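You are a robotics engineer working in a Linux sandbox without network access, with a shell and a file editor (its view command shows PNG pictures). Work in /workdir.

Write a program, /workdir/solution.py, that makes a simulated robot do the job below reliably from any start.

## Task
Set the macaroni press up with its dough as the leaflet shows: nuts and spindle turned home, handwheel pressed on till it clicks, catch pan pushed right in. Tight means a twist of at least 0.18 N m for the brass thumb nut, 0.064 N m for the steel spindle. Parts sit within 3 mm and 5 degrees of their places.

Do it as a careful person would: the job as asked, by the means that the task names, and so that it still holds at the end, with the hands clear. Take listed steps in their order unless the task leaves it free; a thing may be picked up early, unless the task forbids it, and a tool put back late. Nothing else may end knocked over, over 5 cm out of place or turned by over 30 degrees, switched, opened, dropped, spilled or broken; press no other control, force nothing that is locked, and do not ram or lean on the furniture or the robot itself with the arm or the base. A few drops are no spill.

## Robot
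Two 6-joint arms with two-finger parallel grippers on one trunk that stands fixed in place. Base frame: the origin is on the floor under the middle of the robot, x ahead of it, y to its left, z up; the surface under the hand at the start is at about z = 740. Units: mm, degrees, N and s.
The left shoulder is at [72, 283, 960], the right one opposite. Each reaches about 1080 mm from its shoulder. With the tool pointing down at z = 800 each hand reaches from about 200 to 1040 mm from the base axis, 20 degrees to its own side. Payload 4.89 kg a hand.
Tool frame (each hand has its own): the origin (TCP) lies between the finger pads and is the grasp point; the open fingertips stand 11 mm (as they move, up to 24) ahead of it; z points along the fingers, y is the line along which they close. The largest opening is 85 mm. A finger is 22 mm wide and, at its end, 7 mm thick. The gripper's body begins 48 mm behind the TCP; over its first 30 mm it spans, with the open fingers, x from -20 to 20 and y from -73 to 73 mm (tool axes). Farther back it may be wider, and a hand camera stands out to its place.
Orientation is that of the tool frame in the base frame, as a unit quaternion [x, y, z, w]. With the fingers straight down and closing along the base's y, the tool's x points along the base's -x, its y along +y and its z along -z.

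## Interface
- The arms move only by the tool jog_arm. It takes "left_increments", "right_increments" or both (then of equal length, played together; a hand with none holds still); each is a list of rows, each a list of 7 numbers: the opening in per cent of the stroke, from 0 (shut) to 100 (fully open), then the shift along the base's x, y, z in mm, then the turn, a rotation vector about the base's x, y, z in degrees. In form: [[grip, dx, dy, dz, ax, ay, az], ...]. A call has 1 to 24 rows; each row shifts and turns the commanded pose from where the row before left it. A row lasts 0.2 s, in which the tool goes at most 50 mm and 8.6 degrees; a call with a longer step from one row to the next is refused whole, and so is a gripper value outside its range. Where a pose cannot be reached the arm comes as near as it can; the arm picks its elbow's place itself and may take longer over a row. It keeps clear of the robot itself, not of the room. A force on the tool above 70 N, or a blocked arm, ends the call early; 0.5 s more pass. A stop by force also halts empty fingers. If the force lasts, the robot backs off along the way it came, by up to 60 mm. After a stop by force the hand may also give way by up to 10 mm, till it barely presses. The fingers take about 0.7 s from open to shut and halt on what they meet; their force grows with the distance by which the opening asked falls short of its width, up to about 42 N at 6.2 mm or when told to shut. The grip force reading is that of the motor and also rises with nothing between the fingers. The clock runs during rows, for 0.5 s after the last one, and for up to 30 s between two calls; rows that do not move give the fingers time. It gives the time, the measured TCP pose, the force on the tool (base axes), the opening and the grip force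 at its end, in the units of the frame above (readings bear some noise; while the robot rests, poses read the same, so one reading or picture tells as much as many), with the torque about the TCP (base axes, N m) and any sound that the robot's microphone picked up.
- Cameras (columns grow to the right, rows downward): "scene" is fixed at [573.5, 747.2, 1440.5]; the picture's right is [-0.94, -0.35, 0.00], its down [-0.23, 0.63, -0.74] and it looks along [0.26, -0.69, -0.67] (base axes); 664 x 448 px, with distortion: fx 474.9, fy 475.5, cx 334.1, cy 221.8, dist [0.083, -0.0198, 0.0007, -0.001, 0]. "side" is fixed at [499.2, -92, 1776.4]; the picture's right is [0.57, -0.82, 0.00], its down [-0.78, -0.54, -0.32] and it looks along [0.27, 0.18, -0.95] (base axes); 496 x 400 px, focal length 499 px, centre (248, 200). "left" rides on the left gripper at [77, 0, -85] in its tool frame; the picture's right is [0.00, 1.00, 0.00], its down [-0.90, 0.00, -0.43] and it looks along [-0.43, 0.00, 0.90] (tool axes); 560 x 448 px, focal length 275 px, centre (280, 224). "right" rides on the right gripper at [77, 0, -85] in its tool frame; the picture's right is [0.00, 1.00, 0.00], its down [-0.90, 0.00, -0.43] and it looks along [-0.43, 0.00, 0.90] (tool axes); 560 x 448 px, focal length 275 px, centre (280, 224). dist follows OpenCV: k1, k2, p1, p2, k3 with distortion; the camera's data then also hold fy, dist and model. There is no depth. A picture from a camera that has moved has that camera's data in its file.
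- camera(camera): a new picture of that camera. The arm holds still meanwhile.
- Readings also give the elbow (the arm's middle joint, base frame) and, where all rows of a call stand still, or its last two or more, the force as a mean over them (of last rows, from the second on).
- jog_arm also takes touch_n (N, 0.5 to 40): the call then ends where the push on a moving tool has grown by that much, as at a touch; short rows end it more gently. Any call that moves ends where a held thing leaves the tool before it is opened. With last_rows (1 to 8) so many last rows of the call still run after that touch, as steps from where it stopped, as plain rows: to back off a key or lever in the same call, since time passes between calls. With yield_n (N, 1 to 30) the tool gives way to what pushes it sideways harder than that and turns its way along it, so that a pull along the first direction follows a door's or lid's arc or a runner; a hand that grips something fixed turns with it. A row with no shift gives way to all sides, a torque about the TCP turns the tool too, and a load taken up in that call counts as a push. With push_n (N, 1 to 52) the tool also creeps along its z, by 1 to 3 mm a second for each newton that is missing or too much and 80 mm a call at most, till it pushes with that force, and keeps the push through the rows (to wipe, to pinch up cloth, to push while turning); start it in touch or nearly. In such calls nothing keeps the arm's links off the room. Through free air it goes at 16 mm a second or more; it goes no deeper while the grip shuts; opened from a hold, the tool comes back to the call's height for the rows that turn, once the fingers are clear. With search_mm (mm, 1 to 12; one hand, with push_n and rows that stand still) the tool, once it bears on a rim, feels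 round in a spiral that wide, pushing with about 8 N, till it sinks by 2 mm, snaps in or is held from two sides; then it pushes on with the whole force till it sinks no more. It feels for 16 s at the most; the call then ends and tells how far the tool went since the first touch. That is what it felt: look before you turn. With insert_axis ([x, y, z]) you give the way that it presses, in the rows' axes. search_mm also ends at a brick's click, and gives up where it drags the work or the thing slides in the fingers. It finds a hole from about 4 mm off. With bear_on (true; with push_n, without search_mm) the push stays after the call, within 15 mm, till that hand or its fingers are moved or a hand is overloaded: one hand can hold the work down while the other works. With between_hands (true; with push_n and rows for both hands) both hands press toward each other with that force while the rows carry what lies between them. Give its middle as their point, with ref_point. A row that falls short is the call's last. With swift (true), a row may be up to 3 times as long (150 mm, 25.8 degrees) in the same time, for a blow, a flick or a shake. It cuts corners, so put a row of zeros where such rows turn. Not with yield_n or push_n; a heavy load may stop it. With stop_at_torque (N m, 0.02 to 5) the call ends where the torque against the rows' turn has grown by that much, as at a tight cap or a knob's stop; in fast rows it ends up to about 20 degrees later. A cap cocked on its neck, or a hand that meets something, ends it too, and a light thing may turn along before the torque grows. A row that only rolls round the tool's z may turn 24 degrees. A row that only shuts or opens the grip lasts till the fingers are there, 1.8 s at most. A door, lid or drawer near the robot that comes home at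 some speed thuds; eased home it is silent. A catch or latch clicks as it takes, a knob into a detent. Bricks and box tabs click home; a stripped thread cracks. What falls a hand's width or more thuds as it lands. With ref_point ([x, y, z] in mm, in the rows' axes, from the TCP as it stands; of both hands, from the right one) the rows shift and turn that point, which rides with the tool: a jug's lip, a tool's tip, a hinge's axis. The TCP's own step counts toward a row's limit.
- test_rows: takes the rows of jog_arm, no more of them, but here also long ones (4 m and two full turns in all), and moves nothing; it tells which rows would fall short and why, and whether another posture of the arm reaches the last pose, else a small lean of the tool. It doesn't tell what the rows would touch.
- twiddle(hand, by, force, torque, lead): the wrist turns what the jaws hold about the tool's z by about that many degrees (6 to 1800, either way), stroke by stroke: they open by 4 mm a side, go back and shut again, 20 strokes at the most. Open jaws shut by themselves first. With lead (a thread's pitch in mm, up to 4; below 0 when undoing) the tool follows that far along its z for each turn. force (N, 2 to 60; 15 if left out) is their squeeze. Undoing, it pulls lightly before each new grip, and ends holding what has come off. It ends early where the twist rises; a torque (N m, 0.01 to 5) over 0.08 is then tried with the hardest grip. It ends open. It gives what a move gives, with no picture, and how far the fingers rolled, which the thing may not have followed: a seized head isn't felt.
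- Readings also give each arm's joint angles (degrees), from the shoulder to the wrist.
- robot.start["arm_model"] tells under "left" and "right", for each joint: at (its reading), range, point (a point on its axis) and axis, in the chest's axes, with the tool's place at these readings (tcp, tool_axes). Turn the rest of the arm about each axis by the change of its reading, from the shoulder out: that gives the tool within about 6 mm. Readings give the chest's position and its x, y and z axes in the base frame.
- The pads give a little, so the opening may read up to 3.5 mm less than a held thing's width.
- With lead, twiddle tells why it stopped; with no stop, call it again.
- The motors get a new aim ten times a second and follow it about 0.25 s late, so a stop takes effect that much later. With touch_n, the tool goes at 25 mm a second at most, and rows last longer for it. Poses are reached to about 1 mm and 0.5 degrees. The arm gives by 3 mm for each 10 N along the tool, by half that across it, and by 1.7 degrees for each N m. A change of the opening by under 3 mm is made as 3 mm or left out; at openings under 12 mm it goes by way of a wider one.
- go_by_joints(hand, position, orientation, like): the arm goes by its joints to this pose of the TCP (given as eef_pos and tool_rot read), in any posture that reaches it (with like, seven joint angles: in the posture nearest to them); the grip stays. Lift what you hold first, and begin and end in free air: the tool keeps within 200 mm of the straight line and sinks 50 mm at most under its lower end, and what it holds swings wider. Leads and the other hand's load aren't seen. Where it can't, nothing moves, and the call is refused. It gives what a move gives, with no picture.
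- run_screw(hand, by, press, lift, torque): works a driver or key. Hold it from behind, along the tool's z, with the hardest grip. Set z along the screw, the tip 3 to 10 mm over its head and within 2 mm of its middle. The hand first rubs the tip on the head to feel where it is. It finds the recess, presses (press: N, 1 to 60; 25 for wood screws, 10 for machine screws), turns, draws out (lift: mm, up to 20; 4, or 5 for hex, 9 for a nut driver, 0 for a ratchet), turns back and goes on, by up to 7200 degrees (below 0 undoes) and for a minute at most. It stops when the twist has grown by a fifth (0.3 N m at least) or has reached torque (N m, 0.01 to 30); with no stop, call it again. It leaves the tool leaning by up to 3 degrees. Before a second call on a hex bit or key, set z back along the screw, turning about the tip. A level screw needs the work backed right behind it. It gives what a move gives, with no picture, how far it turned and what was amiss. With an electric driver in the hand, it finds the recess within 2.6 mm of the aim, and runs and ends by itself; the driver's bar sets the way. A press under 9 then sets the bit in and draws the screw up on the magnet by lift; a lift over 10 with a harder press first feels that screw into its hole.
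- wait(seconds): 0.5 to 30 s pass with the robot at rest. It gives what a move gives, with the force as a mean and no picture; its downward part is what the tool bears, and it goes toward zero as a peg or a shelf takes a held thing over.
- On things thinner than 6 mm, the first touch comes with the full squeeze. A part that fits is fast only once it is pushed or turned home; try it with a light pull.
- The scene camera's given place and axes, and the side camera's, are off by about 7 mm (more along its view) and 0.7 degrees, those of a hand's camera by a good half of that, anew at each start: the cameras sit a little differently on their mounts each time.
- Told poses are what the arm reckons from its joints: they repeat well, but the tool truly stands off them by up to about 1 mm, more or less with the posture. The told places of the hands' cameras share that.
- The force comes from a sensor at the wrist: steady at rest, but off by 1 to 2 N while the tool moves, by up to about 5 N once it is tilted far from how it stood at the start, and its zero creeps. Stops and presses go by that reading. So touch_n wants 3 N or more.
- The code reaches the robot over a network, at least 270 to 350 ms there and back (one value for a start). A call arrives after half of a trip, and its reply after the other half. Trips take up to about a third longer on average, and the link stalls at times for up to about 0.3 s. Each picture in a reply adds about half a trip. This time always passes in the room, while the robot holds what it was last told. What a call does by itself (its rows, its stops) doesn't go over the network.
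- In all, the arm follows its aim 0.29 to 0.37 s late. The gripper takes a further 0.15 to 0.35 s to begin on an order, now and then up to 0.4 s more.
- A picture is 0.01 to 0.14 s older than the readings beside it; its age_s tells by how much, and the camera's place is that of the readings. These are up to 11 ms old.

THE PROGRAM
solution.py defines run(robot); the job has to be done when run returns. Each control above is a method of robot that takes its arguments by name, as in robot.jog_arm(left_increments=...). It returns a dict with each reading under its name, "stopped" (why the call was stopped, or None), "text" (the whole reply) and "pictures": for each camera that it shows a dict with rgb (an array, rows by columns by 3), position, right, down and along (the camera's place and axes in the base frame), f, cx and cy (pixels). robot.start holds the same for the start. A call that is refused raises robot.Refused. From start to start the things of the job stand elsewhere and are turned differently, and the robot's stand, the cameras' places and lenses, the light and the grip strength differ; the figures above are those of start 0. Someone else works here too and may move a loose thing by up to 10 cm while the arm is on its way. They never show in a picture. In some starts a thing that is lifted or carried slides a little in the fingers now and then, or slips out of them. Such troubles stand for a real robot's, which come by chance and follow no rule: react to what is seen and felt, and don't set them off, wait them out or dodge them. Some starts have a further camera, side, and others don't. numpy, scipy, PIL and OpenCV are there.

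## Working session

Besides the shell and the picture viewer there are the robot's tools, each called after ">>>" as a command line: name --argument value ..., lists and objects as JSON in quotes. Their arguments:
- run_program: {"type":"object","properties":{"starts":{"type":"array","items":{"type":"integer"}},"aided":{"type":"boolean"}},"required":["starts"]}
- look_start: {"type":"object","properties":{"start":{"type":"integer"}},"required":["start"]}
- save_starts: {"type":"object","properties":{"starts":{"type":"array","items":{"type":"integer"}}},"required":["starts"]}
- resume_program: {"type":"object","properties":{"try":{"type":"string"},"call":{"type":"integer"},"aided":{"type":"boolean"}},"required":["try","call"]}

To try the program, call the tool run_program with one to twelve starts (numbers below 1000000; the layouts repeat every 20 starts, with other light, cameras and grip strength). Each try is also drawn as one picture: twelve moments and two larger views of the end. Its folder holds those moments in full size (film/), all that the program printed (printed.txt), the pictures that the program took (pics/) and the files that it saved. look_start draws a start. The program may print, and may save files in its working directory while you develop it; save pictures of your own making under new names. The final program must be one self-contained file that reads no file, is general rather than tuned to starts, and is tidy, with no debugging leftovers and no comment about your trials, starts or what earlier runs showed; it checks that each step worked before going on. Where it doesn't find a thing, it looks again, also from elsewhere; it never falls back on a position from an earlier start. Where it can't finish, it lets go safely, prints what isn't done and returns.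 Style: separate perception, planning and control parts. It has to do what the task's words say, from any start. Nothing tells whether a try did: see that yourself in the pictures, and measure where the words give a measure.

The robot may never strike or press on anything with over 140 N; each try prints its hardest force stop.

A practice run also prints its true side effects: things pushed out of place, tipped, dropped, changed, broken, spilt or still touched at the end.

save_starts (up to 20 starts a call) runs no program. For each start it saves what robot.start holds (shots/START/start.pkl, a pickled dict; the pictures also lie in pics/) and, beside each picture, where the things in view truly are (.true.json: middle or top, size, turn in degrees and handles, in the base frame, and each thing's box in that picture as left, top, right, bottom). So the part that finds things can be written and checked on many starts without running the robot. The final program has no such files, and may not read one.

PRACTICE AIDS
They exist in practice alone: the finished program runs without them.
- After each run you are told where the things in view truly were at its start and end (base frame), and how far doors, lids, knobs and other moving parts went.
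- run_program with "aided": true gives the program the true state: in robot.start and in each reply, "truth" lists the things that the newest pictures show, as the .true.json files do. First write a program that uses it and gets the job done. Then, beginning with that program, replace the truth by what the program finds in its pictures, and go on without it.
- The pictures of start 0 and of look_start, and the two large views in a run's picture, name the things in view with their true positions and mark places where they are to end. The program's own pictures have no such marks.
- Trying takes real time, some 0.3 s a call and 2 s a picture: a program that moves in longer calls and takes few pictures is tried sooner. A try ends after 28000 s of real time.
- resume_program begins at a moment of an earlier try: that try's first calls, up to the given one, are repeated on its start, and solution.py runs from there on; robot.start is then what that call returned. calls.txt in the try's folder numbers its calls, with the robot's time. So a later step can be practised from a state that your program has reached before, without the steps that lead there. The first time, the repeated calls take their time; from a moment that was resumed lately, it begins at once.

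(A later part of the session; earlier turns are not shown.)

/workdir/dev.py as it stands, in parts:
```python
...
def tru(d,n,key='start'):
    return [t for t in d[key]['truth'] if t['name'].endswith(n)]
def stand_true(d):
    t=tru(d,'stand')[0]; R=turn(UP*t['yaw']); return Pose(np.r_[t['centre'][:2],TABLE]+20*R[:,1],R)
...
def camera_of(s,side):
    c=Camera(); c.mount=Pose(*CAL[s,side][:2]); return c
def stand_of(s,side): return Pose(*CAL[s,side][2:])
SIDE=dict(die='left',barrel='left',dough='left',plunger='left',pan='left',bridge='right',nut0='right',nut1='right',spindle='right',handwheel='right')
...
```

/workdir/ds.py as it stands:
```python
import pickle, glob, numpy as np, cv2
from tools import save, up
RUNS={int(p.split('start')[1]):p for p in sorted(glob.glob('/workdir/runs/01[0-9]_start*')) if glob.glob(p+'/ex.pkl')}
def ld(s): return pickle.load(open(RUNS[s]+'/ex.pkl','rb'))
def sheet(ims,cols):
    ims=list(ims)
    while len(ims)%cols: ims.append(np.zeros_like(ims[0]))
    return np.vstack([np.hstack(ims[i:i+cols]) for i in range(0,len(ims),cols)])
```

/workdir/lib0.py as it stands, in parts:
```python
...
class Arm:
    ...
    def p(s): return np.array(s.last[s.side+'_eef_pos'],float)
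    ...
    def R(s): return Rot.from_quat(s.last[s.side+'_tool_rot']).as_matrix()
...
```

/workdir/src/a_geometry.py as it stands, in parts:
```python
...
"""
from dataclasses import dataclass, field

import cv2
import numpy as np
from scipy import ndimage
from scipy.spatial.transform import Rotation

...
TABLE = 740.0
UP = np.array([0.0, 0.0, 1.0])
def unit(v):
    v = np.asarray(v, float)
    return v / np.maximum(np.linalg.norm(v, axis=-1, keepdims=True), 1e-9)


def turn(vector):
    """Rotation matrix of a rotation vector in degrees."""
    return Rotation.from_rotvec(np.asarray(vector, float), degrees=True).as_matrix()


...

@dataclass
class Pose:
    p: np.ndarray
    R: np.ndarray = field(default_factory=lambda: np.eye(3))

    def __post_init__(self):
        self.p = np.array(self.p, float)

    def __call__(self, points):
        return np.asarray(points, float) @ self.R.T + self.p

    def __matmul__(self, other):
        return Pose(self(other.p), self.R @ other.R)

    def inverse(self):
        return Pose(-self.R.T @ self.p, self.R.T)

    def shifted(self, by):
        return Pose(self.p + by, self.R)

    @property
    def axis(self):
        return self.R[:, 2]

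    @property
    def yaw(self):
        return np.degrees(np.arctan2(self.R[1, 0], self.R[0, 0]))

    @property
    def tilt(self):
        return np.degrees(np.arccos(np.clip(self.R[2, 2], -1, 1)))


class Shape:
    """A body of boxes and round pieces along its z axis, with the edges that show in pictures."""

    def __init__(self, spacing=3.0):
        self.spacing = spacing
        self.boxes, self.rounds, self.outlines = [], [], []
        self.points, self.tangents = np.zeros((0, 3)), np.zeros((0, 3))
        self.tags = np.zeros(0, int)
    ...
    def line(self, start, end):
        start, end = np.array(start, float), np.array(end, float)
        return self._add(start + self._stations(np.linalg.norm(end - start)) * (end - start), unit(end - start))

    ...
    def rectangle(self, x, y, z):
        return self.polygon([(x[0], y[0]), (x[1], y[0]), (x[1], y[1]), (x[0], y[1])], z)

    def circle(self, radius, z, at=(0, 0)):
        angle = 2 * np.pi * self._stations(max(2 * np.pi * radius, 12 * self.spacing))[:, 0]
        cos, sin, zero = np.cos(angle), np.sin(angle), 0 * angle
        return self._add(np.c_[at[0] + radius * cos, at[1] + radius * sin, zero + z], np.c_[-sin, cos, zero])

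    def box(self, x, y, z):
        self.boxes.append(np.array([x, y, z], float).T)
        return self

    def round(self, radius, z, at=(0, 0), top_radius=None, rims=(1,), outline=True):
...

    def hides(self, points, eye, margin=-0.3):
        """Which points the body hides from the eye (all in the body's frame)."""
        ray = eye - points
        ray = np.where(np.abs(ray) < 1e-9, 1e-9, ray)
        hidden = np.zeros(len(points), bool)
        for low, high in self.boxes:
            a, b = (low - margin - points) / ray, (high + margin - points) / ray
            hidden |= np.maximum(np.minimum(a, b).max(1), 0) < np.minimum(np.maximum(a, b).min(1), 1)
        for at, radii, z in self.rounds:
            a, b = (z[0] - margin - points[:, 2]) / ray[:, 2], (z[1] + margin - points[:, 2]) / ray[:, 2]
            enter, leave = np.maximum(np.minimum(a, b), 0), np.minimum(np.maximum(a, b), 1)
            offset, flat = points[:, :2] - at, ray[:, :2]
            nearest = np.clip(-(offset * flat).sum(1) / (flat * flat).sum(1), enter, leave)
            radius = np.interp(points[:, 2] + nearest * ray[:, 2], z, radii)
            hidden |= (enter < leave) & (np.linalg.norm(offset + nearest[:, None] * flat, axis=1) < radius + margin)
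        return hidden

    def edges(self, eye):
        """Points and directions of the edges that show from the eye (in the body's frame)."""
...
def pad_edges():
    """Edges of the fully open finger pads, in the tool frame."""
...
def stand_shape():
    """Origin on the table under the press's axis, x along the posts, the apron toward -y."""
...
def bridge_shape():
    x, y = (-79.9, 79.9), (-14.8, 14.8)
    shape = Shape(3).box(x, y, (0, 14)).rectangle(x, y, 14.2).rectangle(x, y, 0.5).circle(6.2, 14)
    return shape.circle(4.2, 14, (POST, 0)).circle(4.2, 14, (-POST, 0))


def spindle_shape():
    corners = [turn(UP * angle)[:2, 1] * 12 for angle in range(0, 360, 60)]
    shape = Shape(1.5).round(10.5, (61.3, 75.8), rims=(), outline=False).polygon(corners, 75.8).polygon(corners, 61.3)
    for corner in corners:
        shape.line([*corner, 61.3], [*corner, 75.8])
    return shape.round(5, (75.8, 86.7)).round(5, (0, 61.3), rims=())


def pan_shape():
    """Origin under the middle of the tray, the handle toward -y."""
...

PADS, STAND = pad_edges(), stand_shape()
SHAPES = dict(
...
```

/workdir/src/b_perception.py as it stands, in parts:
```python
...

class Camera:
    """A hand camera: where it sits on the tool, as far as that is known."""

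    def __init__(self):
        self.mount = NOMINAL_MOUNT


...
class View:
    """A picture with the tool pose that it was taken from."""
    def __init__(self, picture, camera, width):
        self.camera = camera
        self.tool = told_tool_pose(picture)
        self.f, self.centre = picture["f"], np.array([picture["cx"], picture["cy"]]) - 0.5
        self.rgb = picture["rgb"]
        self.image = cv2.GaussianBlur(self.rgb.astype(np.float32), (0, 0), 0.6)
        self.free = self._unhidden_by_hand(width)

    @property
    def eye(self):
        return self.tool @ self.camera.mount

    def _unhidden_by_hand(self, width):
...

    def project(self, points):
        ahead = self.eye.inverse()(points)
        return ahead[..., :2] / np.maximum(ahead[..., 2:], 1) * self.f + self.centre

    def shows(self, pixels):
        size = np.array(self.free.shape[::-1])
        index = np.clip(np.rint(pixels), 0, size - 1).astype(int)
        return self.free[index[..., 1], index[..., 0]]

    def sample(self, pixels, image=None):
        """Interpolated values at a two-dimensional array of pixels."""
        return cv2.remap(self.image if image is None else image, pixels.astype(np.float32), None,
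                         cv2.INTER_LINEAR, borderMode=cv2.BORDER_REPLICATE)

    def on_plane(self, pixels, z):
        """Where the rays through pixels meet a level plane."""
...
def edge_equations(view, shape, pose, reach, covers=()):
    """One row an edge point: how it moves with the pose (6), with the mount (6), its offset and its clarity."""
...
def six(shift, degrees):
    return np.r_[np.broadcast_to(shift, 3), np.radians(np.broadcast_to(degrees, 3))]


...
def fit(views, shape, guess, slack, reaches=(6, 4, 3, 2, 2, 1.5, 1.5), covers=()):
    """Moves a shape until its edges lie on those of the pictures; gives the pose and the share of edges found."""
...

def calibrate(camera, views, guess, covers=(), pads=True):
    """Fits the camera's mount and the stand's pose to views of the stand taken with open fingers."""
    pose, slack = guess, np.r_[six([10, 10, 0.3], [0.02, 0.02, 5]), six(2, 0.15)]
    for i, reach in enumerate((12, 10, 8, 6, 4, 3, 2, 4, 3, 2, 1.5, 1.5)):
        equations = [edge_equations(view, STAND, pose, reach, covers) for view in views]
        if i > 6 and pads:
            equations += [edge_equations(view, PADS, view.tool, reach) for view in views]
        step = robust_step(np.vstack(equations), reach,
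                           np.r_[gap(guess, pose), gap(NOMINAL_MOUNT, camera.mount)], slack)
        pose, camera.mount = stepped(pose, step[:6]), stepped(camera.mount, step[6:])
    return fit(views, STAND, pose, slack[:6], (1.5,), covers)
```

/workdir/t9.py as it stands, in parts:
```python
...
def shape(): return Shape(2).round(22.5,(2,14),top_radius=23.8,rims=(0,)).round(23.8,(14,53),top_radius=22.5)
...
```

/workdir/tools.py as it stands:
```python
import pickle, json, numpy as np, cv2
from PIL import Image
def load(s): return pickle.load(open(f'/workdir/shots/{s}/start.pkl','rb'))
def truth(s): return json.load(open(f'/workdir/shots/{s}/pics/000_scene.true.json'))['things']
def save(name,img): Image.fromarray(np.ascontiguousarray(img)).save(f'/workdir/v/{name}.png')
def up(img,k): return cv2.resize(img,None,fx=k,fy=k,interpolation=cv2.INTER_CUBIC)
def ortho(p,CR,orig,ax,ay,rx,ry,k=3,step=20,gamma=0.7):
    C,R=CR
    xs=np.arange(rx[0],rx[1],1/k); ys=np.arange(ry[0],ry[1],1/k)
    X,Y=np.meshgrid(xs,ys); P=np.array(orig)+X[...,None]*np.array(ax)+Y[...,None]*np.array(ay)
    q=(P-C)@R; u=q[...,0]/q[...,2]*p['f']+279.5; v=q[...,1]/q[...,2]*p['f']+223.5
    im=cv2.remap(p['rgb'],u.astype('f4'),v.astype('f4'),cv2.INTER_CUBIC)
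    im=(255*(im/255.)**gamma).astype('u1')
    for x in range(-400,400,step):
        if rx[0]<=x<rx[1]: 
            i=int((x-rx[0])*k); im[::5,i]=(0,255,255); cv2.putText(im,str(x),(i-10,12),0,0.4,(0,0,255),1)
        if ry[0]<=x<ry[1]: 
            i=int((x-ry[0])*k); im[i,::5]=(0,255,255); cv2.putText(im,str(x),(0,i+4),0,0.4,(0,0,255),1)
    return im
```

```bash
cd /workdir; cat > t11.py <<'E'
from dev import *
from tools import truth
for s in range(20):
    T=truth(s); t=[x for x in T if 'leaflet' in x['name']]; st=[x for x in T if 'stand' in x['name']][0]
    print(s,[(x['centre'],x['size'],x['yaw']) for x in t],'stand',st['centre'][:2],st['yaw'])
d=ld(24); m=d['start']['arm_model']
print(m.keys(), type(m['left']))
import pprint; pprint.pprint(m['left'],width=200,compact=True)
print(d['start']['left_joint angles'],d['start']['left_eef_pos'],d['start']['chest position'],d['start']['chest axes'])
ims=[]
for s in (24,28):
    d=ld(s); t=[x for x in truth(s%20) if 'leaflet' in x['name']][0]; R=turn(UP*t['yaw']); a=np.radians(54)
    F=Pose(np.r_[t['centre'][:2],TABLE]-R[:,1]*t['size'][1]/2,R@turn([54,0,0]))
    for k in ('left:survey2','left:survey1'):
        v=View(d[k],camera_of(s,'left'),85); xs=np.arange(-240,240,0.5); ys=np.arange(160,-30,-0.5); X,Y=np.meshgrid(xs,ys)
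        im=v.sample(v.project(F(np.stack([X,Y,0*X],-1)))).astype('u1')
        for x in range(-240,240,20): im[::6,(x+240)*2]=(0,0,255)
        for y in range(-20,160,20): im[min((160-y)*2,379),::6]=(0,0,255)
        ims.append(im)
save('a',sheet(ims,2))
E
python t11.py
```

```text
0 [] stand [702.0, 12.0] -82.0
1 [([849.0, 148.0, 873.0], [420.0, 193.0, 265.0], -96.0)] stand [593.0, -23.0] -7.0
2 [] stand [683.0, -132.0] -164.0
3 [([966.0, 123.0, 873.0], [420.0, 193.0, 265.0], -86.0)] stand [708.0, -25.0] 31.0
4 [([969.0, 229.0, 873.0], [420.0, 193.0, 265.0], -86.0)] stand [653.0, 44.0] -97.0
5 [([919.0, 244.0, 873.0], [420.0, 193.0, 265.0], -87.0)] stand [678.0, 22.0] 173.0
6 [([916.0, 84.0, 873.0], [420.0, 193.0, 265.0], -89.0)] stand [638.0, -129.0] 177.0
7 [] stand [597.0, -28.0] -149.0
8 [([910.0, 238.0, 873.0], [420.0, 193.0, 265.0], -91.0)] stand [702.0, 19.0] 95.0
9 [([919.0, 187.0, 873.0], [420.0, 193.0, 265.0], -93.0)] stand [640.0, 25.0] -90.0
10 [] stand [632.0, -85.0] -180.0
11 [] stand [681.0, -29.0] 168.0
12 [([948.0, 161.0, 873.0], [420.0, 193.0, 265.0], -87.0)] stand [650.0, -37.0] -158.0
13 [([908.0, 208.0, 873.0], [420.0, 193.0, 265.0], -93.0)] stand [621.0, 33.0] -168.0
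14 [([957.0, 276.0, 873.0], [420.0, 193.0, 265.0], -90.0)] stand [644.0, 62.0] -22.0
15 [([953.0, 132.0, 873.0], [420.0, 193.0, 265.0], -89.0)] stand [600.0, -32.0] -164.0
16 [([868.0, 243.0, 873.0], [420.0, 193.0, 265.0], -86.0)] stand [554.0, 99.0] 171.0
17 [([957.0, 129.0, 873.0], [420.0, 193.0, 265.0], -89.0)] stand [715.0, -30.0] 12.0
18 [] stand [767.0, 15.0] 13.0
19 [] stand [780.0, -85.0] -87.0
dict_keys(['left', 'right']) <class 'dict'>
{'at': [-1.66, 1.59, 0.0, 105.26, 106.83, 90.01, -1.61],
 'axis': [[0.0, 0.0, -1.0], [-0.029, 0.9996, 0.0], [0.0, 0.0, 0.0], [-0.029, 0.9996, 0.0], [0.029, -0.9996, 0.0], [0.9996, 0.029, -0.0002], [0.0002, -0.0001, 1.0]],
 'point': [[60.0, 420.0, 0.0], [64.0, 282.1, 0.0], [64.0, 282.1, 0.0], [72.0, 413.3, 424.8], [447.0, 424.2, 311.3], [450.7, 297.3, 311.3], [550.6, 300.2, 211.2]],
 'range': [[-170.0, 170.0], [-95.0, 112.0], [0.0, 0.0], [2.0, 164.0], [-66.0, 273.0], [-170.0, 170.0], [-175.0, 175.0]],
 'slides': [False, False, False, False, False, False, False],
 'tcp': [550.6, 300.2, 69.2],
 'tool_axes': [[-1.0, -0.0008, 0.0002], [-0.0008, 1.0, 0.0001], [-0.0002, 0.0001, -1.0]]}
[-1.7, 1.6, 0.0, 105.3, 106.8, 90.0, -1.6] [550.6, 300.1, 1029.1] [-0.2, -0.2, 959.9] [[1.0, 0.0, 0.0], [0.0, 1.0, 0.0], [0.0, 0.0, 1.0]]
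```

View /workdir/v/a.png

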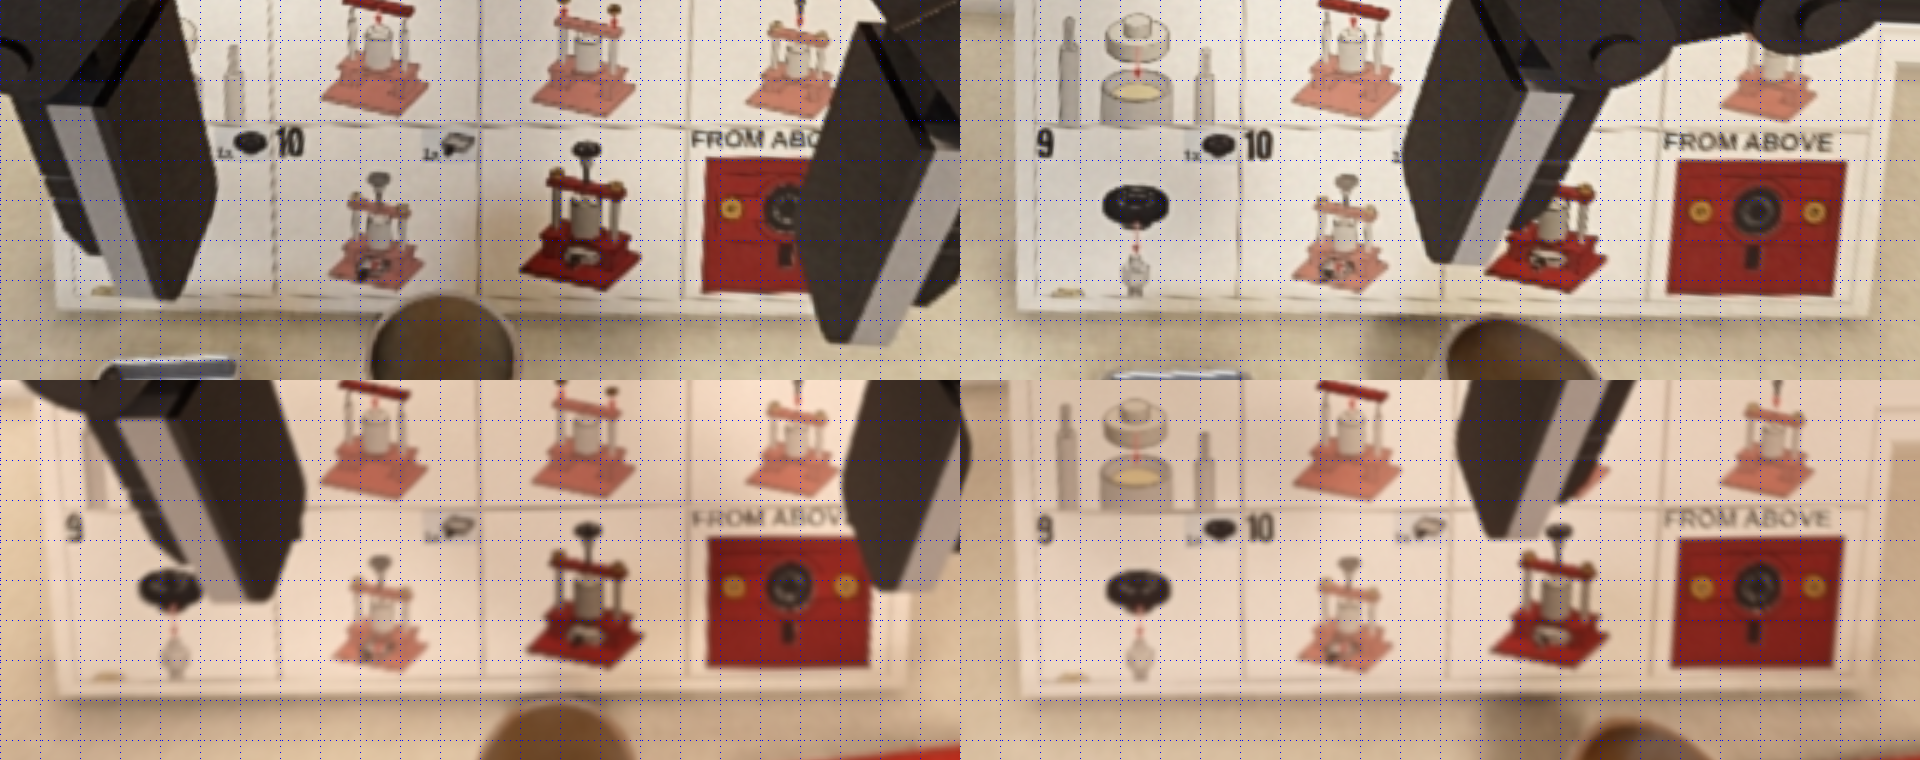

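```bash
cd /workdir; python - <<'E'
s=open('src/a_geometry.py').read()
i=s.index('PADS, STAND =')
s=s[:i]+'''def leaflet_shape():
    """The leaning sheet, with the origin on its lower edge below the red panel and z off its face."""
    return Shape(5).box((-364, 56), (0, 328), (-60, 0)).rectangle((-40.5, 40.5), (15, 81), 0).line(
        (-150, 0, 0), (56, 0, 0))


def ring(radius, z, count=8):
    return np.array([turn(UP * 360 * i / count) @ [radius, 0, z] for i in range(count)])


def lattice(xs, ys, zs):
    return np.stack(np.meshgrid(xs, ys, zs, indexing="ij"), -1).reshape(-1, 3).astype(float)


def turned(period, step, base=np.eye(3)):
    return [turn(UP * yaw) @ base for yaw in np.arange(0, period, step)]


def tipped(*angles):
    """Orientations of a round part that leans by these angles, to any side."""
    return [R for angle in angles for R in turned(360, 45 if angle < 30 else 20, turn([0, angle, 0]))]


@dataclass(eq=False)
class Part:
    name: str
    shape: Shape
    patches: list  # (colour, points that show it), the most telling first
    rests: list  # the orientations in which it is looked for first
    fallen: list = ()  # and those in which it may lie after a fall
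    period: float = 0  # turn about its axis after which it looks the same; 0 for a round part
    height: float = 0
    width: float = 0  # between the pads
    grip: tuple = (0, 0, 0)  # where the fingertips end


UPRIGHT = [np.eye(3)]
ON_EDGE = turn([90, 0, 0])
PADS = pad_edges()
STAND = Part("stand", stand_shape(),
             [("red", lattice([-85, -30, 30, 85], [-90, -60, 52], [13])), ("red", lattice([-45, 45], [-30, 30], [66]))],
             turned(360, 6), period=360)
LEAFLET = Part("leaflet", leaflet_shape(),
               [("red", lattice([-33, -15, 15, 33], [22, 35, 74], [0])), ("plain", lattice([-48, 48], [8, 48, 72], [0]))],
               turned(360, 8, turn([55, 0, 0])), period=360)
DIE = Part("die", Shape(2).round(26.2, (0.2, 15.1), rims=(0, 1)), [("brass", ring(21, 11))],
           UPRIGHT + tipped(20), tipped(45, 90), height=16, width=53, grip=(0, 0, 6))
BARREL = Part("barrel", Shape(2).round(29.7, (1, 75.3), rims=(0, 1)).circle(26.8, 75.3), [("shade", ring(17, 75))],
              UPRIGHT + tipped(10), tipped(90), height=75, width=60, grip=(0, 0, 50))
DOUGH = Part("dough", Shape(2).round(23.1, (2, 27.5), top_radius=24, rims=(0,)).round(24, (27.5, 52.6), top_radius=23.1),
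             [("dough", np.r_[ring(16, 9, 5), ring(16, 46, 5)])],
             UPRIGHT + tipped(15) + turned(180, 15, ON_EDGE), height=55, width=47, grip=(0, 0, 43))
PLUNGER = Part("plunger", Shape(2).round(25.9, (2, 17), rims=(0, 1)).round(11.7, (17, 28.4)),
               [("white", np.r_[ring(20, 14), ring(6, 26, 3)])],
               UPRIGHT + tipped(20), tipped(45, 90, 150, 180), height=29, width=24, grip=(0, 0, 18.5))
BRIDGE = Part("bridge", bridge_shape(), [("red", lattice([-74, -45, -20, 20, 45, 74], [-7, 7], [11]))],
              turned(180, 5), turned(180, 5, ON_EDGE), period=180, height=14, width=30, grip=(0, 0, 2.5))
NUT = Part("nut", Shape(1.5).round(13.6, (6, 16), rims=(0, 1)).circle(3.8, 16).round(8, (0, 6), rims=(0,)),
           [("brass", ring(9.5, 12))], UPRIGHT + tipped(25, 50), tipped(90, 180), height=16, width=28, grip=(0, 0, 5))
SPINDLE = Part("spindle", spindle_shape(), [("steel", np.r_[ring(7, 76, 6), lattice([0], [0], [38, 50, 86])])],
               turned(60, 15), tipped(84), period=60, height=87, width=21, grip=(0, 0, 60))
HANDWHEEL = Part("handwheel", Shape(2).round(27.6, (17.5, 23.6), rims=(0, 1)).round(12, (0, 17.5), rims=(0,)),
                 [("black", np.r_[ring(21, 21), ring(8, 21, 3)])],
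                 UPRIGHT + tipped(25, 45), tipped(90, 180), height=26, width=56, grip=(0, 0, 11))
PAN = Part("pan", pan_shape(),
           [("black", lattice([-3, 3], [-44, -53, -62], [15])), ("steel", lattice([-18, 0, 18], [-18, 0, 18], [8]))],
           turned(360, 8), period=360, height=20, width=16, grip=(0, -54, 5))
'''
s=s.replace('''    def hides(self''','''    def lowest(self, R):
        """Height of the body's lowest point over its origin, in an orientation."""
        down = R[2]
        boxes = [np.minimum(low * down, high * down).sum() for low, high in self.boxes]
        rounds = [np.r_[at, h] @ down - r * np.hypot(*down[:2]) for at, radii, z in self.rounds for r, h in zip(radii, z)]
        return min(boxes + rounds)

    def distance(self, points):
        """Distance of points from the body; below zero inside it."""
        nearest = np.full(len(points), np.inf)
        beyond = [np.abs(points - (low + high) / 2) - (high - low) / 2 for low, high in self.boxes]
        beyond += [np.c_[np.linalg.norm(points[:, :2] - at, axis=1) - max(radii),
                         np.abs(points[:, 2] - np.mean(z)) - (z[1] - z[0]) / 2] for at, radii, z in self.rounds]
        for by in beyond:
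            nearest = np.minimum(nearest, np.linalg.norm(np.maximum(by, 0), axis=1) + np.minimum(by.max(1), 0))
        return nearest

    def hides(self''').replace("from dataclasses import dataclass, field\n","from dataclasses import dataclass, field\nfrom functools import cached_property\n").replace("from scipy import ndimage\n","")
open('src/a_geometry.py','w').write(s)
s=open('src/b_perception.py').read()
s=s.replace('''

class Camera:''','''
# Ranges of log(green), log(red / green) and log(green / blue), each less that of the table.
COLOURS = dict(
    table=((-0.9, 0.2), (-0.06, 0.09), (-0.1, 0.12)),
    wood=((-0.9, 0.15), (0.09, 0.35), (0.2, 0.6)),
    plain=((-0.9, 0.5), (-0.1, 0.2), (-0.2, 0.25)),
    white=((-0.03, 0.5), (-0.12, 0.04), (-0.2, -0.015)),
    dough=((-0.35, 0.3), (-0.06, 0.115), (0.13, 0.6)),
    brass=((-1.6, 0.4), (-0.15, 0.8), (0.68, 3)),
    red=((-3, 0), (0.5, 2), (-0.2, 0.55)),
    black=((-3, -0.7), (-0.2, 0.3), (-0.3, 0.2)),
    shade=((-4, -0.55), (-0.1, 0.5), (-0.2, 0.7)),
    steel=((-1.1, -0.05), (-0.1, 0.3), (-0.15, 0.24)))


class Camera:''',1)
s=s.replace('''        self.free = self._unhidden_by_hand(width)
''','''        self.free = self._unhidden_by_hand(width)
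        self._colours = {}
''')
s=s.replace('''    def project(self''','''    @cached_property
    def _tones(self):
        red, green, blue = np.log(self.image + 8).transpose(2, 0, 1)
        tones = np.stack([green, red - green, green - blue], -1)
        pale = self.free & (green > 4.35) & (red > blue) & (tones[..., 1] < 0.22) & (tones[..., 2] < 0.33)
        return tones - np.median(tones[pale if pale.any() else self.free], axis=0)

    def colour(self, name):
        """How well each pixel has a colour, from 0 to 1."""
        if name not in self._colours:
            low, high = np.array(COLOURS[name]).T
            inside = np.minimum(self._tones - low, high - self._tones) / [0.12, 0.04, 0.04]
            self._colours[name] = np.clip(0.5 + inside, 0, 1).prod(2).astype(np.float32)
        return self._colours[name]

    @cached_property
    def grain(self):
        """Cosine and sine of twice the direction across the nearby edge, fading where there is none."""
        du, dv = (cv2.Sobel(self.image, cv2.CV_32F, *order, scale=1 / 8) for order in ((1, 0), (0, 1)))
        uu, vv, uv = (cv2.GaussianBlur(product.sum(2), (0, 0), 1.3) for product in (du * du, dv * dv, du * dv))
        return np.stack([uu - vv, 2 * uv], -1) / (uu + vv + 40)[..., None]

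    def project(self''',1)
s=s.replace('''        """Interpolated values at a two-dimensional array of pixels."""
        return cv2.remap(self.image if image is None else image, pixels.astype(np.float32), None,
                         cv2.INTER_LINEAR, borderMode=cv2.BORDER_REPLICATE)
''','''        """Interpolated values at a two-dimensional array of pixels."""
        return np.concatenate([cv2.remap(self.image if image is None else image, rows.astype(np.float32), None,
                                         cv2.INTER_LINEAR, borderMode=cv2.BORDER_REPLICATE)
                               for rows in np.array_split(pixels, 1 + len(pixels) // 30000)])
''')
s=s.replace("edge_equations(view, STAND,","edge_equations(view, STAND.shape,").replace("fit(views, STAND,","fit(views, STAND.shape,").replace(", pads=True","").replace(" and pads","")
s+='''

@dataclass
class Sighting:
    part: Part
    pose: Pose
    score: float

    @property
    def middle(self):
        return self.pose([0, 0, self.part.height / 2])


def seen_mean(views, points, value):
    """Mean of value(view, pixels) over the points of each row and the views that show them."""
    total = count = 0
    for view in views:
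        pixels = view.project(points)
        seen = view.shows(pixels)
        total, count = total + (value(view, pixels) * seen).sum(1), count + seen.sum(1)
    return total / np.maximum(count, 0.8 * points.shape[1])


def has_colour(views, points, name):
    return seen_mean(views, points, lambda view, pixels: view.sample(pixels, view.colour(name)))


def colour_match(views, part, origins, R):
    return np.min([has_colour(views, origins[:, None] + points @ R.T, name) for name, points in part.patches], axis=0)


def edge_match(views, part, origins, R):
    """Rough agreement of the part's upper edges with the pictures, for many places at once."""
    points, tangents = part.shape.edges(R[2] * 1e4 + 1)
    chosen = np.linspace(0, len(points) - 1, 36).astype(int)
    points, tangents = origins[:, None] + points[chosen] @ R.T, tangents[chosen] @ R.T

    def agreement(view, pixels):
        du, dv = unit(view.project(points + tangents) - pixels).transpose(2, 0, 1)
        grain = view.sample(pixels, view.grain)
        return grain[..., 0] * (dv * dv - du * du) - grain[..., 1] * 2 * du * dv

    return seen_mean(views, points, agreement)


def likely_poses(views, part, cells, rests, count):
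    """The best poses of a part that rests with its most telling patch over one of the cells."""
    name, patch = part.patches[0]
    hints = [(view, cv2.dilate(view.colour(name) * view.free, np.ones((9, 9), np.uint8))) for view in views]
    found, hinted = [], {}
    for R in rests:
        anchor = R @ patch.mean(0)
        lift = 0 if part is LEAFLET else -part.shape.lowest(R)
        height = round(lift + anchor[2])
        if height not in hinted:
            above = cells[:, None] + UP * height
            hinted[height] = cells[np.max([view.sample(view.project(above), hint)[:, 0] for view, hint in hints], 0) > 0.5]
        origins = hinted[height] + [-anchor[0], -anchor[1], lift]
        if not len(origins):
            continue
        colour = colour_match(views, part, origins, R)
        best = np.argsort(-colour)[:1500]
        best = best[colour[best] > 0.3]
        if len(best):
            score = np.sqrt(colour[best]) * edge_match(views, part, origins[best], R)
            found += [Sighting(part, Pose(origins[best[i]], R), score[i]) for i in np.argsort(-score)[:40]]
    kept = []
    for sighting in sorted(found, key=lambda s: -s.score):
        rivals = [other for other in kept if np.linalg.norm(other.middle - sighting.middle) < 20]
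        if len(rivals) < 3 and not any(np.allclose(other.pose.R, sighting.pose.R) for other in rivals):
            kept.append(sighting)
            if len(kept) == count:
                break
    return [sighting.pose for sighting in kept]


def refine(views, part, guess, slack, reaches=(5, 4, 3, 2, 2, 1.5, 1.5), covers=()):
    pose, support = fit(views, part.shape, guess, slack, reaches, covers)
    return Sighting(part, pose, support * np.sqrt(colour_match(views, part, pose.p[None], pose.R)[0]))


def search(views, part, cells, rests=None, count=6):
    """Sightings of a part over the cells, one for each place, the best first."""
    slack = six([6, 6, 0.3], [0.02, 0.02, 5]) if part in (STAND, LEAFLET) else six(4, 8)
    sightings = [refine(views, part, guess, slack) for guess in likely_poses(views, part, cells, rests or part.rests, count)]
    kept = []
    for sighting in sorted(sightings, key=lambda s: -s.score):
        if all(np.linalg.norm(other.middle - sighting.middle) > 20 for other in kept):
            kept.append(sighting)
    return kept
'''
open('src/b_perception.py','w').write(s)
E
cat > t12.py <<'E'
from dev import *
import time,sys
from collections import defaultdict
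PO=pickle.load(open('poses.pkl','rb')); TM=defaultdict(float)
P=dict(die=DIE,barrel=BARREL,dough=DOUGH,plunger=PLUNGER,pan=PAN,bridge=BRIDGE,nut0=NUT,nut1=NUT,spindle=SPINDLE,handwheel=HANDWHEEL)
for s in RUNS:
    d=ld(s); T=stand_true(d); line=f'{s:2d} '
    for side,sg in (('left',1),('right',-1)):
        V=[View(d[f'{side}:survey{i}'],camera_of(s,side),85) for i in range(3)]; st=stand_of(s,side); ob=[(STAND.shape,st)]
        if side=='left':
            t=time.time(); r=search(V,LEAFLET,lattice(np.arange(700,1100,5),np.arange(-300,400,5),[TABLE])); TM['leaf']+=time.time()-t
            L=r[0]; tl=tru(d,'leaflet'); 
            line+=f"leaf {L.score:.2f}/{r[1].score if len(r)>1 else 0:.2f} "
            if tl: R=turn(UP*tl[0]['yaw']); line+=str(R.T@(L.pose.p-tl[0]['centre'])*[1,1,0])+'%.1f '%(L.pose.yaw-tl[0]['yaw'])
        ob.append((LEAFLET.shape,L.pose)); line+='\n   '
        cells=lattice(np.arange(400,950,3),T.p[1]+sg*np.arange(0,560,3),[740,749])
        for sh,po in ob: cells=cells[sh.distance(po.inverse()(cells*[1,1,0]+UP*750))>5]
        for n,part in P.items():
            if SIDE[n]!=side or n=='nut1': continue
            t=time.time(); r=search(V,part,cells,count=12 if n=='nut0' else 9); TM[n]+=time.time()-t
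            for m in ([n] if n!='nut0' else ['nut0','nut1']):
                tp=Sighting(part,Pose(*PO[s,m][:2]),0); e=[np.linalg.norm(x.middle-tp.middle) for x in r]; i=int(np.argmin(e))
                an=np.degrees(np.arccos(min(1,abs(r[i].pose.axis@tp.pose.axis))))
                k=2 if n=='nut0' else 1
                line+=f"{m[:4]}{'' if i<k and e[i]<6 else '!!!'} {r[i].score:.2f}/{r[k].score if len(r)>k else 0:.2f} e{e[i]:.1f} a{an:.0f} | "
    print(line)
print({k:round(v/len(RUNS),1) for k,v in TM.items()})
E
time python t12.py
```

```text
 0 leaf 0.66/0.44 
   die 0.75/0.00 e0.5 a4 | barr 0.73/0.00 e0.3 a1 | doug 0.67/0.21 e0.9 a0 | plun 0.86/0.00 e0.1 a0 | pan 0.84/0.27 e0.8 a1 | 
   brid 0.90/0.41 e0.1 a0 | nut0 0.84/0.00 e0.3 a2 | nut1 0.88/0.00 e0.6 a2 | spin!!! 0.28/0.19 e213.2 a2 | hand 0.66/0.41 e5.4 a10 | 
 1 leaf 0.58/0.00 [156.19 -97.56  -0.  ]1.0 
   die!!! 0.92/0.00 e7.8 a21 | barr 0.75/0.00 e0.2 a0 | doug 0.92/0.29 e4.7 a12 | plun 0.89/0.31 e0.3 a0 | pan 0.79/0.29 e1.6 a2 | 
   brid 0.85/0.19 e0.6 a2 | nut0 0.70/0.00 e0.4 a3 | nut1 0.74/0.00 e0.6 a3 | spin!!! 0.14/0.16 e333.9 a3 | hand 0.77/0.21 e1.2 a4 | 
23 leaf 0.66/0.39 
   die 0.58/0.00 e1.9 a36 | barr 0.67/0.00 e0.5 a0 | doug 0.74/0.31 e0.7 a0 | plun 0.81/0.42 e0.5 a0 | pan 0.81/0.37 e2.3 a2 | 
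   brid 0.71/0.31 e1.7 a8 | nut0 0.75/0.00 e1.7 a12 | nut1 0.76/0.00 e0.8 a5 | spin!!! 0.24/0.24 e269.6 a9 | hand 0.83/0.31 e0.8 a1 | 
24 leaf 0.65/0.42 
   die 0.85/0.00 e0.4 a1 | barr 0.75/0.00 e1.1 a0 | doug 0.68/0.26 e0.5 a2 | plun 0.88/0.00 e0.3 a0 | pan!!! 0.82/0.39 e7.1 a6 | 
   brid 0.67/0.46 e0.9 a1 | nut0 0.75/0.00 e0.8 a4 | nut1 0.77/0.00 e0.8 a5 | spin!!! 0.33/0.33 e278.9 a1 | hand 0.76/0.27 e0.5 a0 | 
25 leaf 0.62/0.36 [155.49 -97.57  -0.  ]-1.7 
   die!!! 0.80/0.62 e6.0 a27 | barr 0.77/0.00 e0.2 a0 | doug 0.69/0.36 e2.3 a2 | plun 0.93/0.00 e0.3 a0 | pan 0.69/0.30 e1.3 a2 | 
   brid 0.66/0.40 e2.9 a12 | nut0 0.74/0.00 e0.6 a3 | nut1 0.79/0.00 e0.6 a1 | spin!!! 0.31/0.28 e250.7 a5 | hand 0.79/0.00 e0.6 a2 | 
26 leaf 0.54/0.00 [157.22 -97.15  -0.  ]-1.7 
   die!!! 0.64/0.00 e6.9 a13 | barr 0.72/0.36 e0.7 a0 | doug 0.67/0.29 e1.8 a2 | plun 0.91/0.37 e0.1 a0 | pan 0.86/0.36 e1.7 a4 | 
   brid 0.81/0.39 e0.4 a1 | nut0 0.83/0.00 e0.5 a0 | nut1 0.81/0.00 e0.4 a2 | spin!!! 0.42/0.42 e273.4 a3 | hand 0.86/0.32 e1.2 a4 | 
27 leaf 0.60/0.43 [152.64 -96.92  -0.  ]-2.1 
   die 0.54/0.00 e1.6 a4 | barr 0.60/0.00 e0.6 a0 | doug 0.86/0.52 e5.6 a11 | plun 0.82/0.00 e0.2 a0 | pan 0.82/0.20 e0.9 a3 | 
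   brid 0.72/0.49 e0.9 a1 | nut0 0.80/0.00 e0.2 a1 | nut1 0.73/0.00 e1.0 a7 | spin!!! 0.37/0.34 e258.8 a3 | hand 0.87/0.00 e1.2 a4 | 
28 leaf 0.63/0.36 
   die 0.53/0.00 e3.2 a9 | barr 0.61/0.00 e0.1 a0 | doug 0.76/0.31 e0.2 a0 | plun 0.87/0.00 e0.1 a0 | pan 0.76/0.33 e1.6 a7 | 
   brid 0.84/0.46 e0.6 a6 | nut0 0.83/0.00 e0.3 a0 | nut1 0.88/0.00 e0.4 a1 | spin!!! 0.43/0.21 e281.0 a4 | hand 0.88/0.00 e1.6 a6 | 
29 leaf 0.60/0.42 [153.45 -96.96  -0.  ]-1.4 
   die 0.72/0.00 e5.7 a14 | barr 0.57/0.30 e2.1 a1 | doug 0.55/0.30 e1.4 a0 | plun 0.82/0.31 e0.3 a0 | pan 0.71/0.26 e0.2 a0 | 
   brid 0.76/0.18 e0.4 a0 | nut0 0.81/0.00 e1.4 a8 | nut1 0.81/0.00 e0.5 a3 | spin!!! 0.18/0.19 e274.3 a1 | hand 0.62/0.29 e1.8 a8 | 
30 leaf 0.66/0.00 [154.67 -97.23  -0.  ]-2.2 
   die 0.78/0.00 e0.5 a2 | barr 0.78/0.00 e0.2 a0 | doug 0.73/0.15 e4.0 a4 | plun!!! 0.45/0.44 e247.2 a37 | pan 0.83/0.34 e1.0 a2 | 
   brid 0.88/0.20 e0.4 a0 | nut0 0.82/0.00 e0.1 a1 | nut1 0.80/0.00 e1.2 a7 | spin!!! 0.44/0.38 e261.5 a2 | hand 0.84/0.22 e1.9 a6 | 
31 leaf 0.69/0.56 [159.56 -93.15  -0.  ]-0.8 
   die 0.83/0.00 e1.5 a0 | barr 0.76/0.00 e0.4 a0 | doug 0.65/0.22 e1.3 a2 | plun 0.87/0.40 e0.3 a0 | pan 0.86/0.30 e0.7 a1 | 
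   brid 0.82/0.37 e1.4 a5 | nut0 0.83/0.00 e0.1 a0 | nut1 0.86/0.00 e0.2 a1 | spin!!! 0.25/0.35 e259.6 a2 | hand 0.84/0.00 e3.1 a10 | 
{'leaf': 0.6, 'die': 0.2, 'barrel': 0.4, 'dough': 0.6, 'plunger': 0.5, 'pan': 1.2, 'bridge': 0.9, 'nut0': 0.3, 'spindle': 0.5, 'handwheel': 0.7}
real	1m5.845s
user	1m5.817s
sys	0m0.600s
```

```bash
cd /workdir; cat > t13.py <<'E'
from dev import *
PO=pickle.load(open('poses.pkl','rb')); ims=[]
for s in RUNS:
    d=ld(s); V=[View(d[f'right:survey{i}'],camera_of(s,'right'),85) for i in range(3)]; P=Pose(*PO[s,'spindle'][:2])
    print(s,P.p,[ (round(float(colour_match([v],SPINDLE,P.p[None],P.R)[0]),2),round(float(edge_match([v],SPINDLE,P.p[None],P.R)[0]),2)) for v in V], round(refine(V,SPINDLE,P,six(4,8)).score,2))
    if s in(0,24,29,30):
        for v in V:
            c=tuple(map(float,v.project(P([0,0,60])))); ims.append(up(cv2.getRectSubPix(v.rgb,(70,70),c),4)); ims.append(up(cv2.getRectSubPix(np.dstack([v.colour('steel')*255]*3).astype('u1'),(70,70),c),4))
s=30; d=ld(s); V=[View(d[f'left:survey{i}'],camera_of(s,'left'),85) for i in range(3)]; P=Pose(*PO[s,'plunger'][:2])
for v in V:
    c=tuple(map(float,v.project(P([0,0,20])))); ims.append(up(cv2.getRectSubPix(v.rgb,(70,70),c),4)); ims.append(up(cv2.getRectSubPix(np.dstack([v.colour('white')*255]*3).astype('u1'),(70,70),c),4)); print(v.sample(np.array([[c]]),v._tones))
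save('a',sheet(ims,6))
E
python t13.py
```

```text
0 [ 811.23 -259.8   750.15] [(0.99, 0.34), (0.98, 0.24), (0.86, 0.18)] 0.69
1 [ 678.73 -293.89  749.16] [(1.0, 0.26), (0.94, 0.28), (0.89, 0.2)] 0.58
23 [ 769.74 -316.3   748.27] [(0.9, 0.27), (0.97, 0.16), (0.82, 0.15)] 0.58
24 [ 770.72 -266.22  748.99] [(0.98, 0.34), (0.99, 0.13), (0.89, 0.2)] 0.61
25 [ 717.57 -279.57  749.75] [(0.99, 0.29), (1.0, 0.29), (0.92, 0.16)] 0.59
26 [ 722.49 -401.21  749.44] [(0.98, 0.36), (0.88, 0.29), (0.88, 0.18)] 0.69
27 [ 714.03 -318.49  749.8 ] [(0.95, 0.34), (0.99, 0.3), (0.96, 0.19)] 0.64
28 [ 720.21 -265.52  749.33] [(0.94, 0.32), (0.93, 0.29), (0.89, 0.24)] 0.7
29 [ 721.81 -272.82  748.93] [(0.94, 0.35), (1.0, 0.3), (0.78, 0.07)] 0.68
30 [ 721.2  -364.5   749.66] [(0.89, 0.31), (1.0, 0.36), (0.98, 0.13)] 0.68
31 [ 764.63 -317.07  749.53] [(0.85, 0.38), (0.68, 0.29), (0.78, 0.11)] 0.63
[[[ 0.05 -0.01 -0.03]]]
[[[ 0.11 -0.02 -0.04]]]
[[[ 0.15 -0.02 -0.05]]]
```

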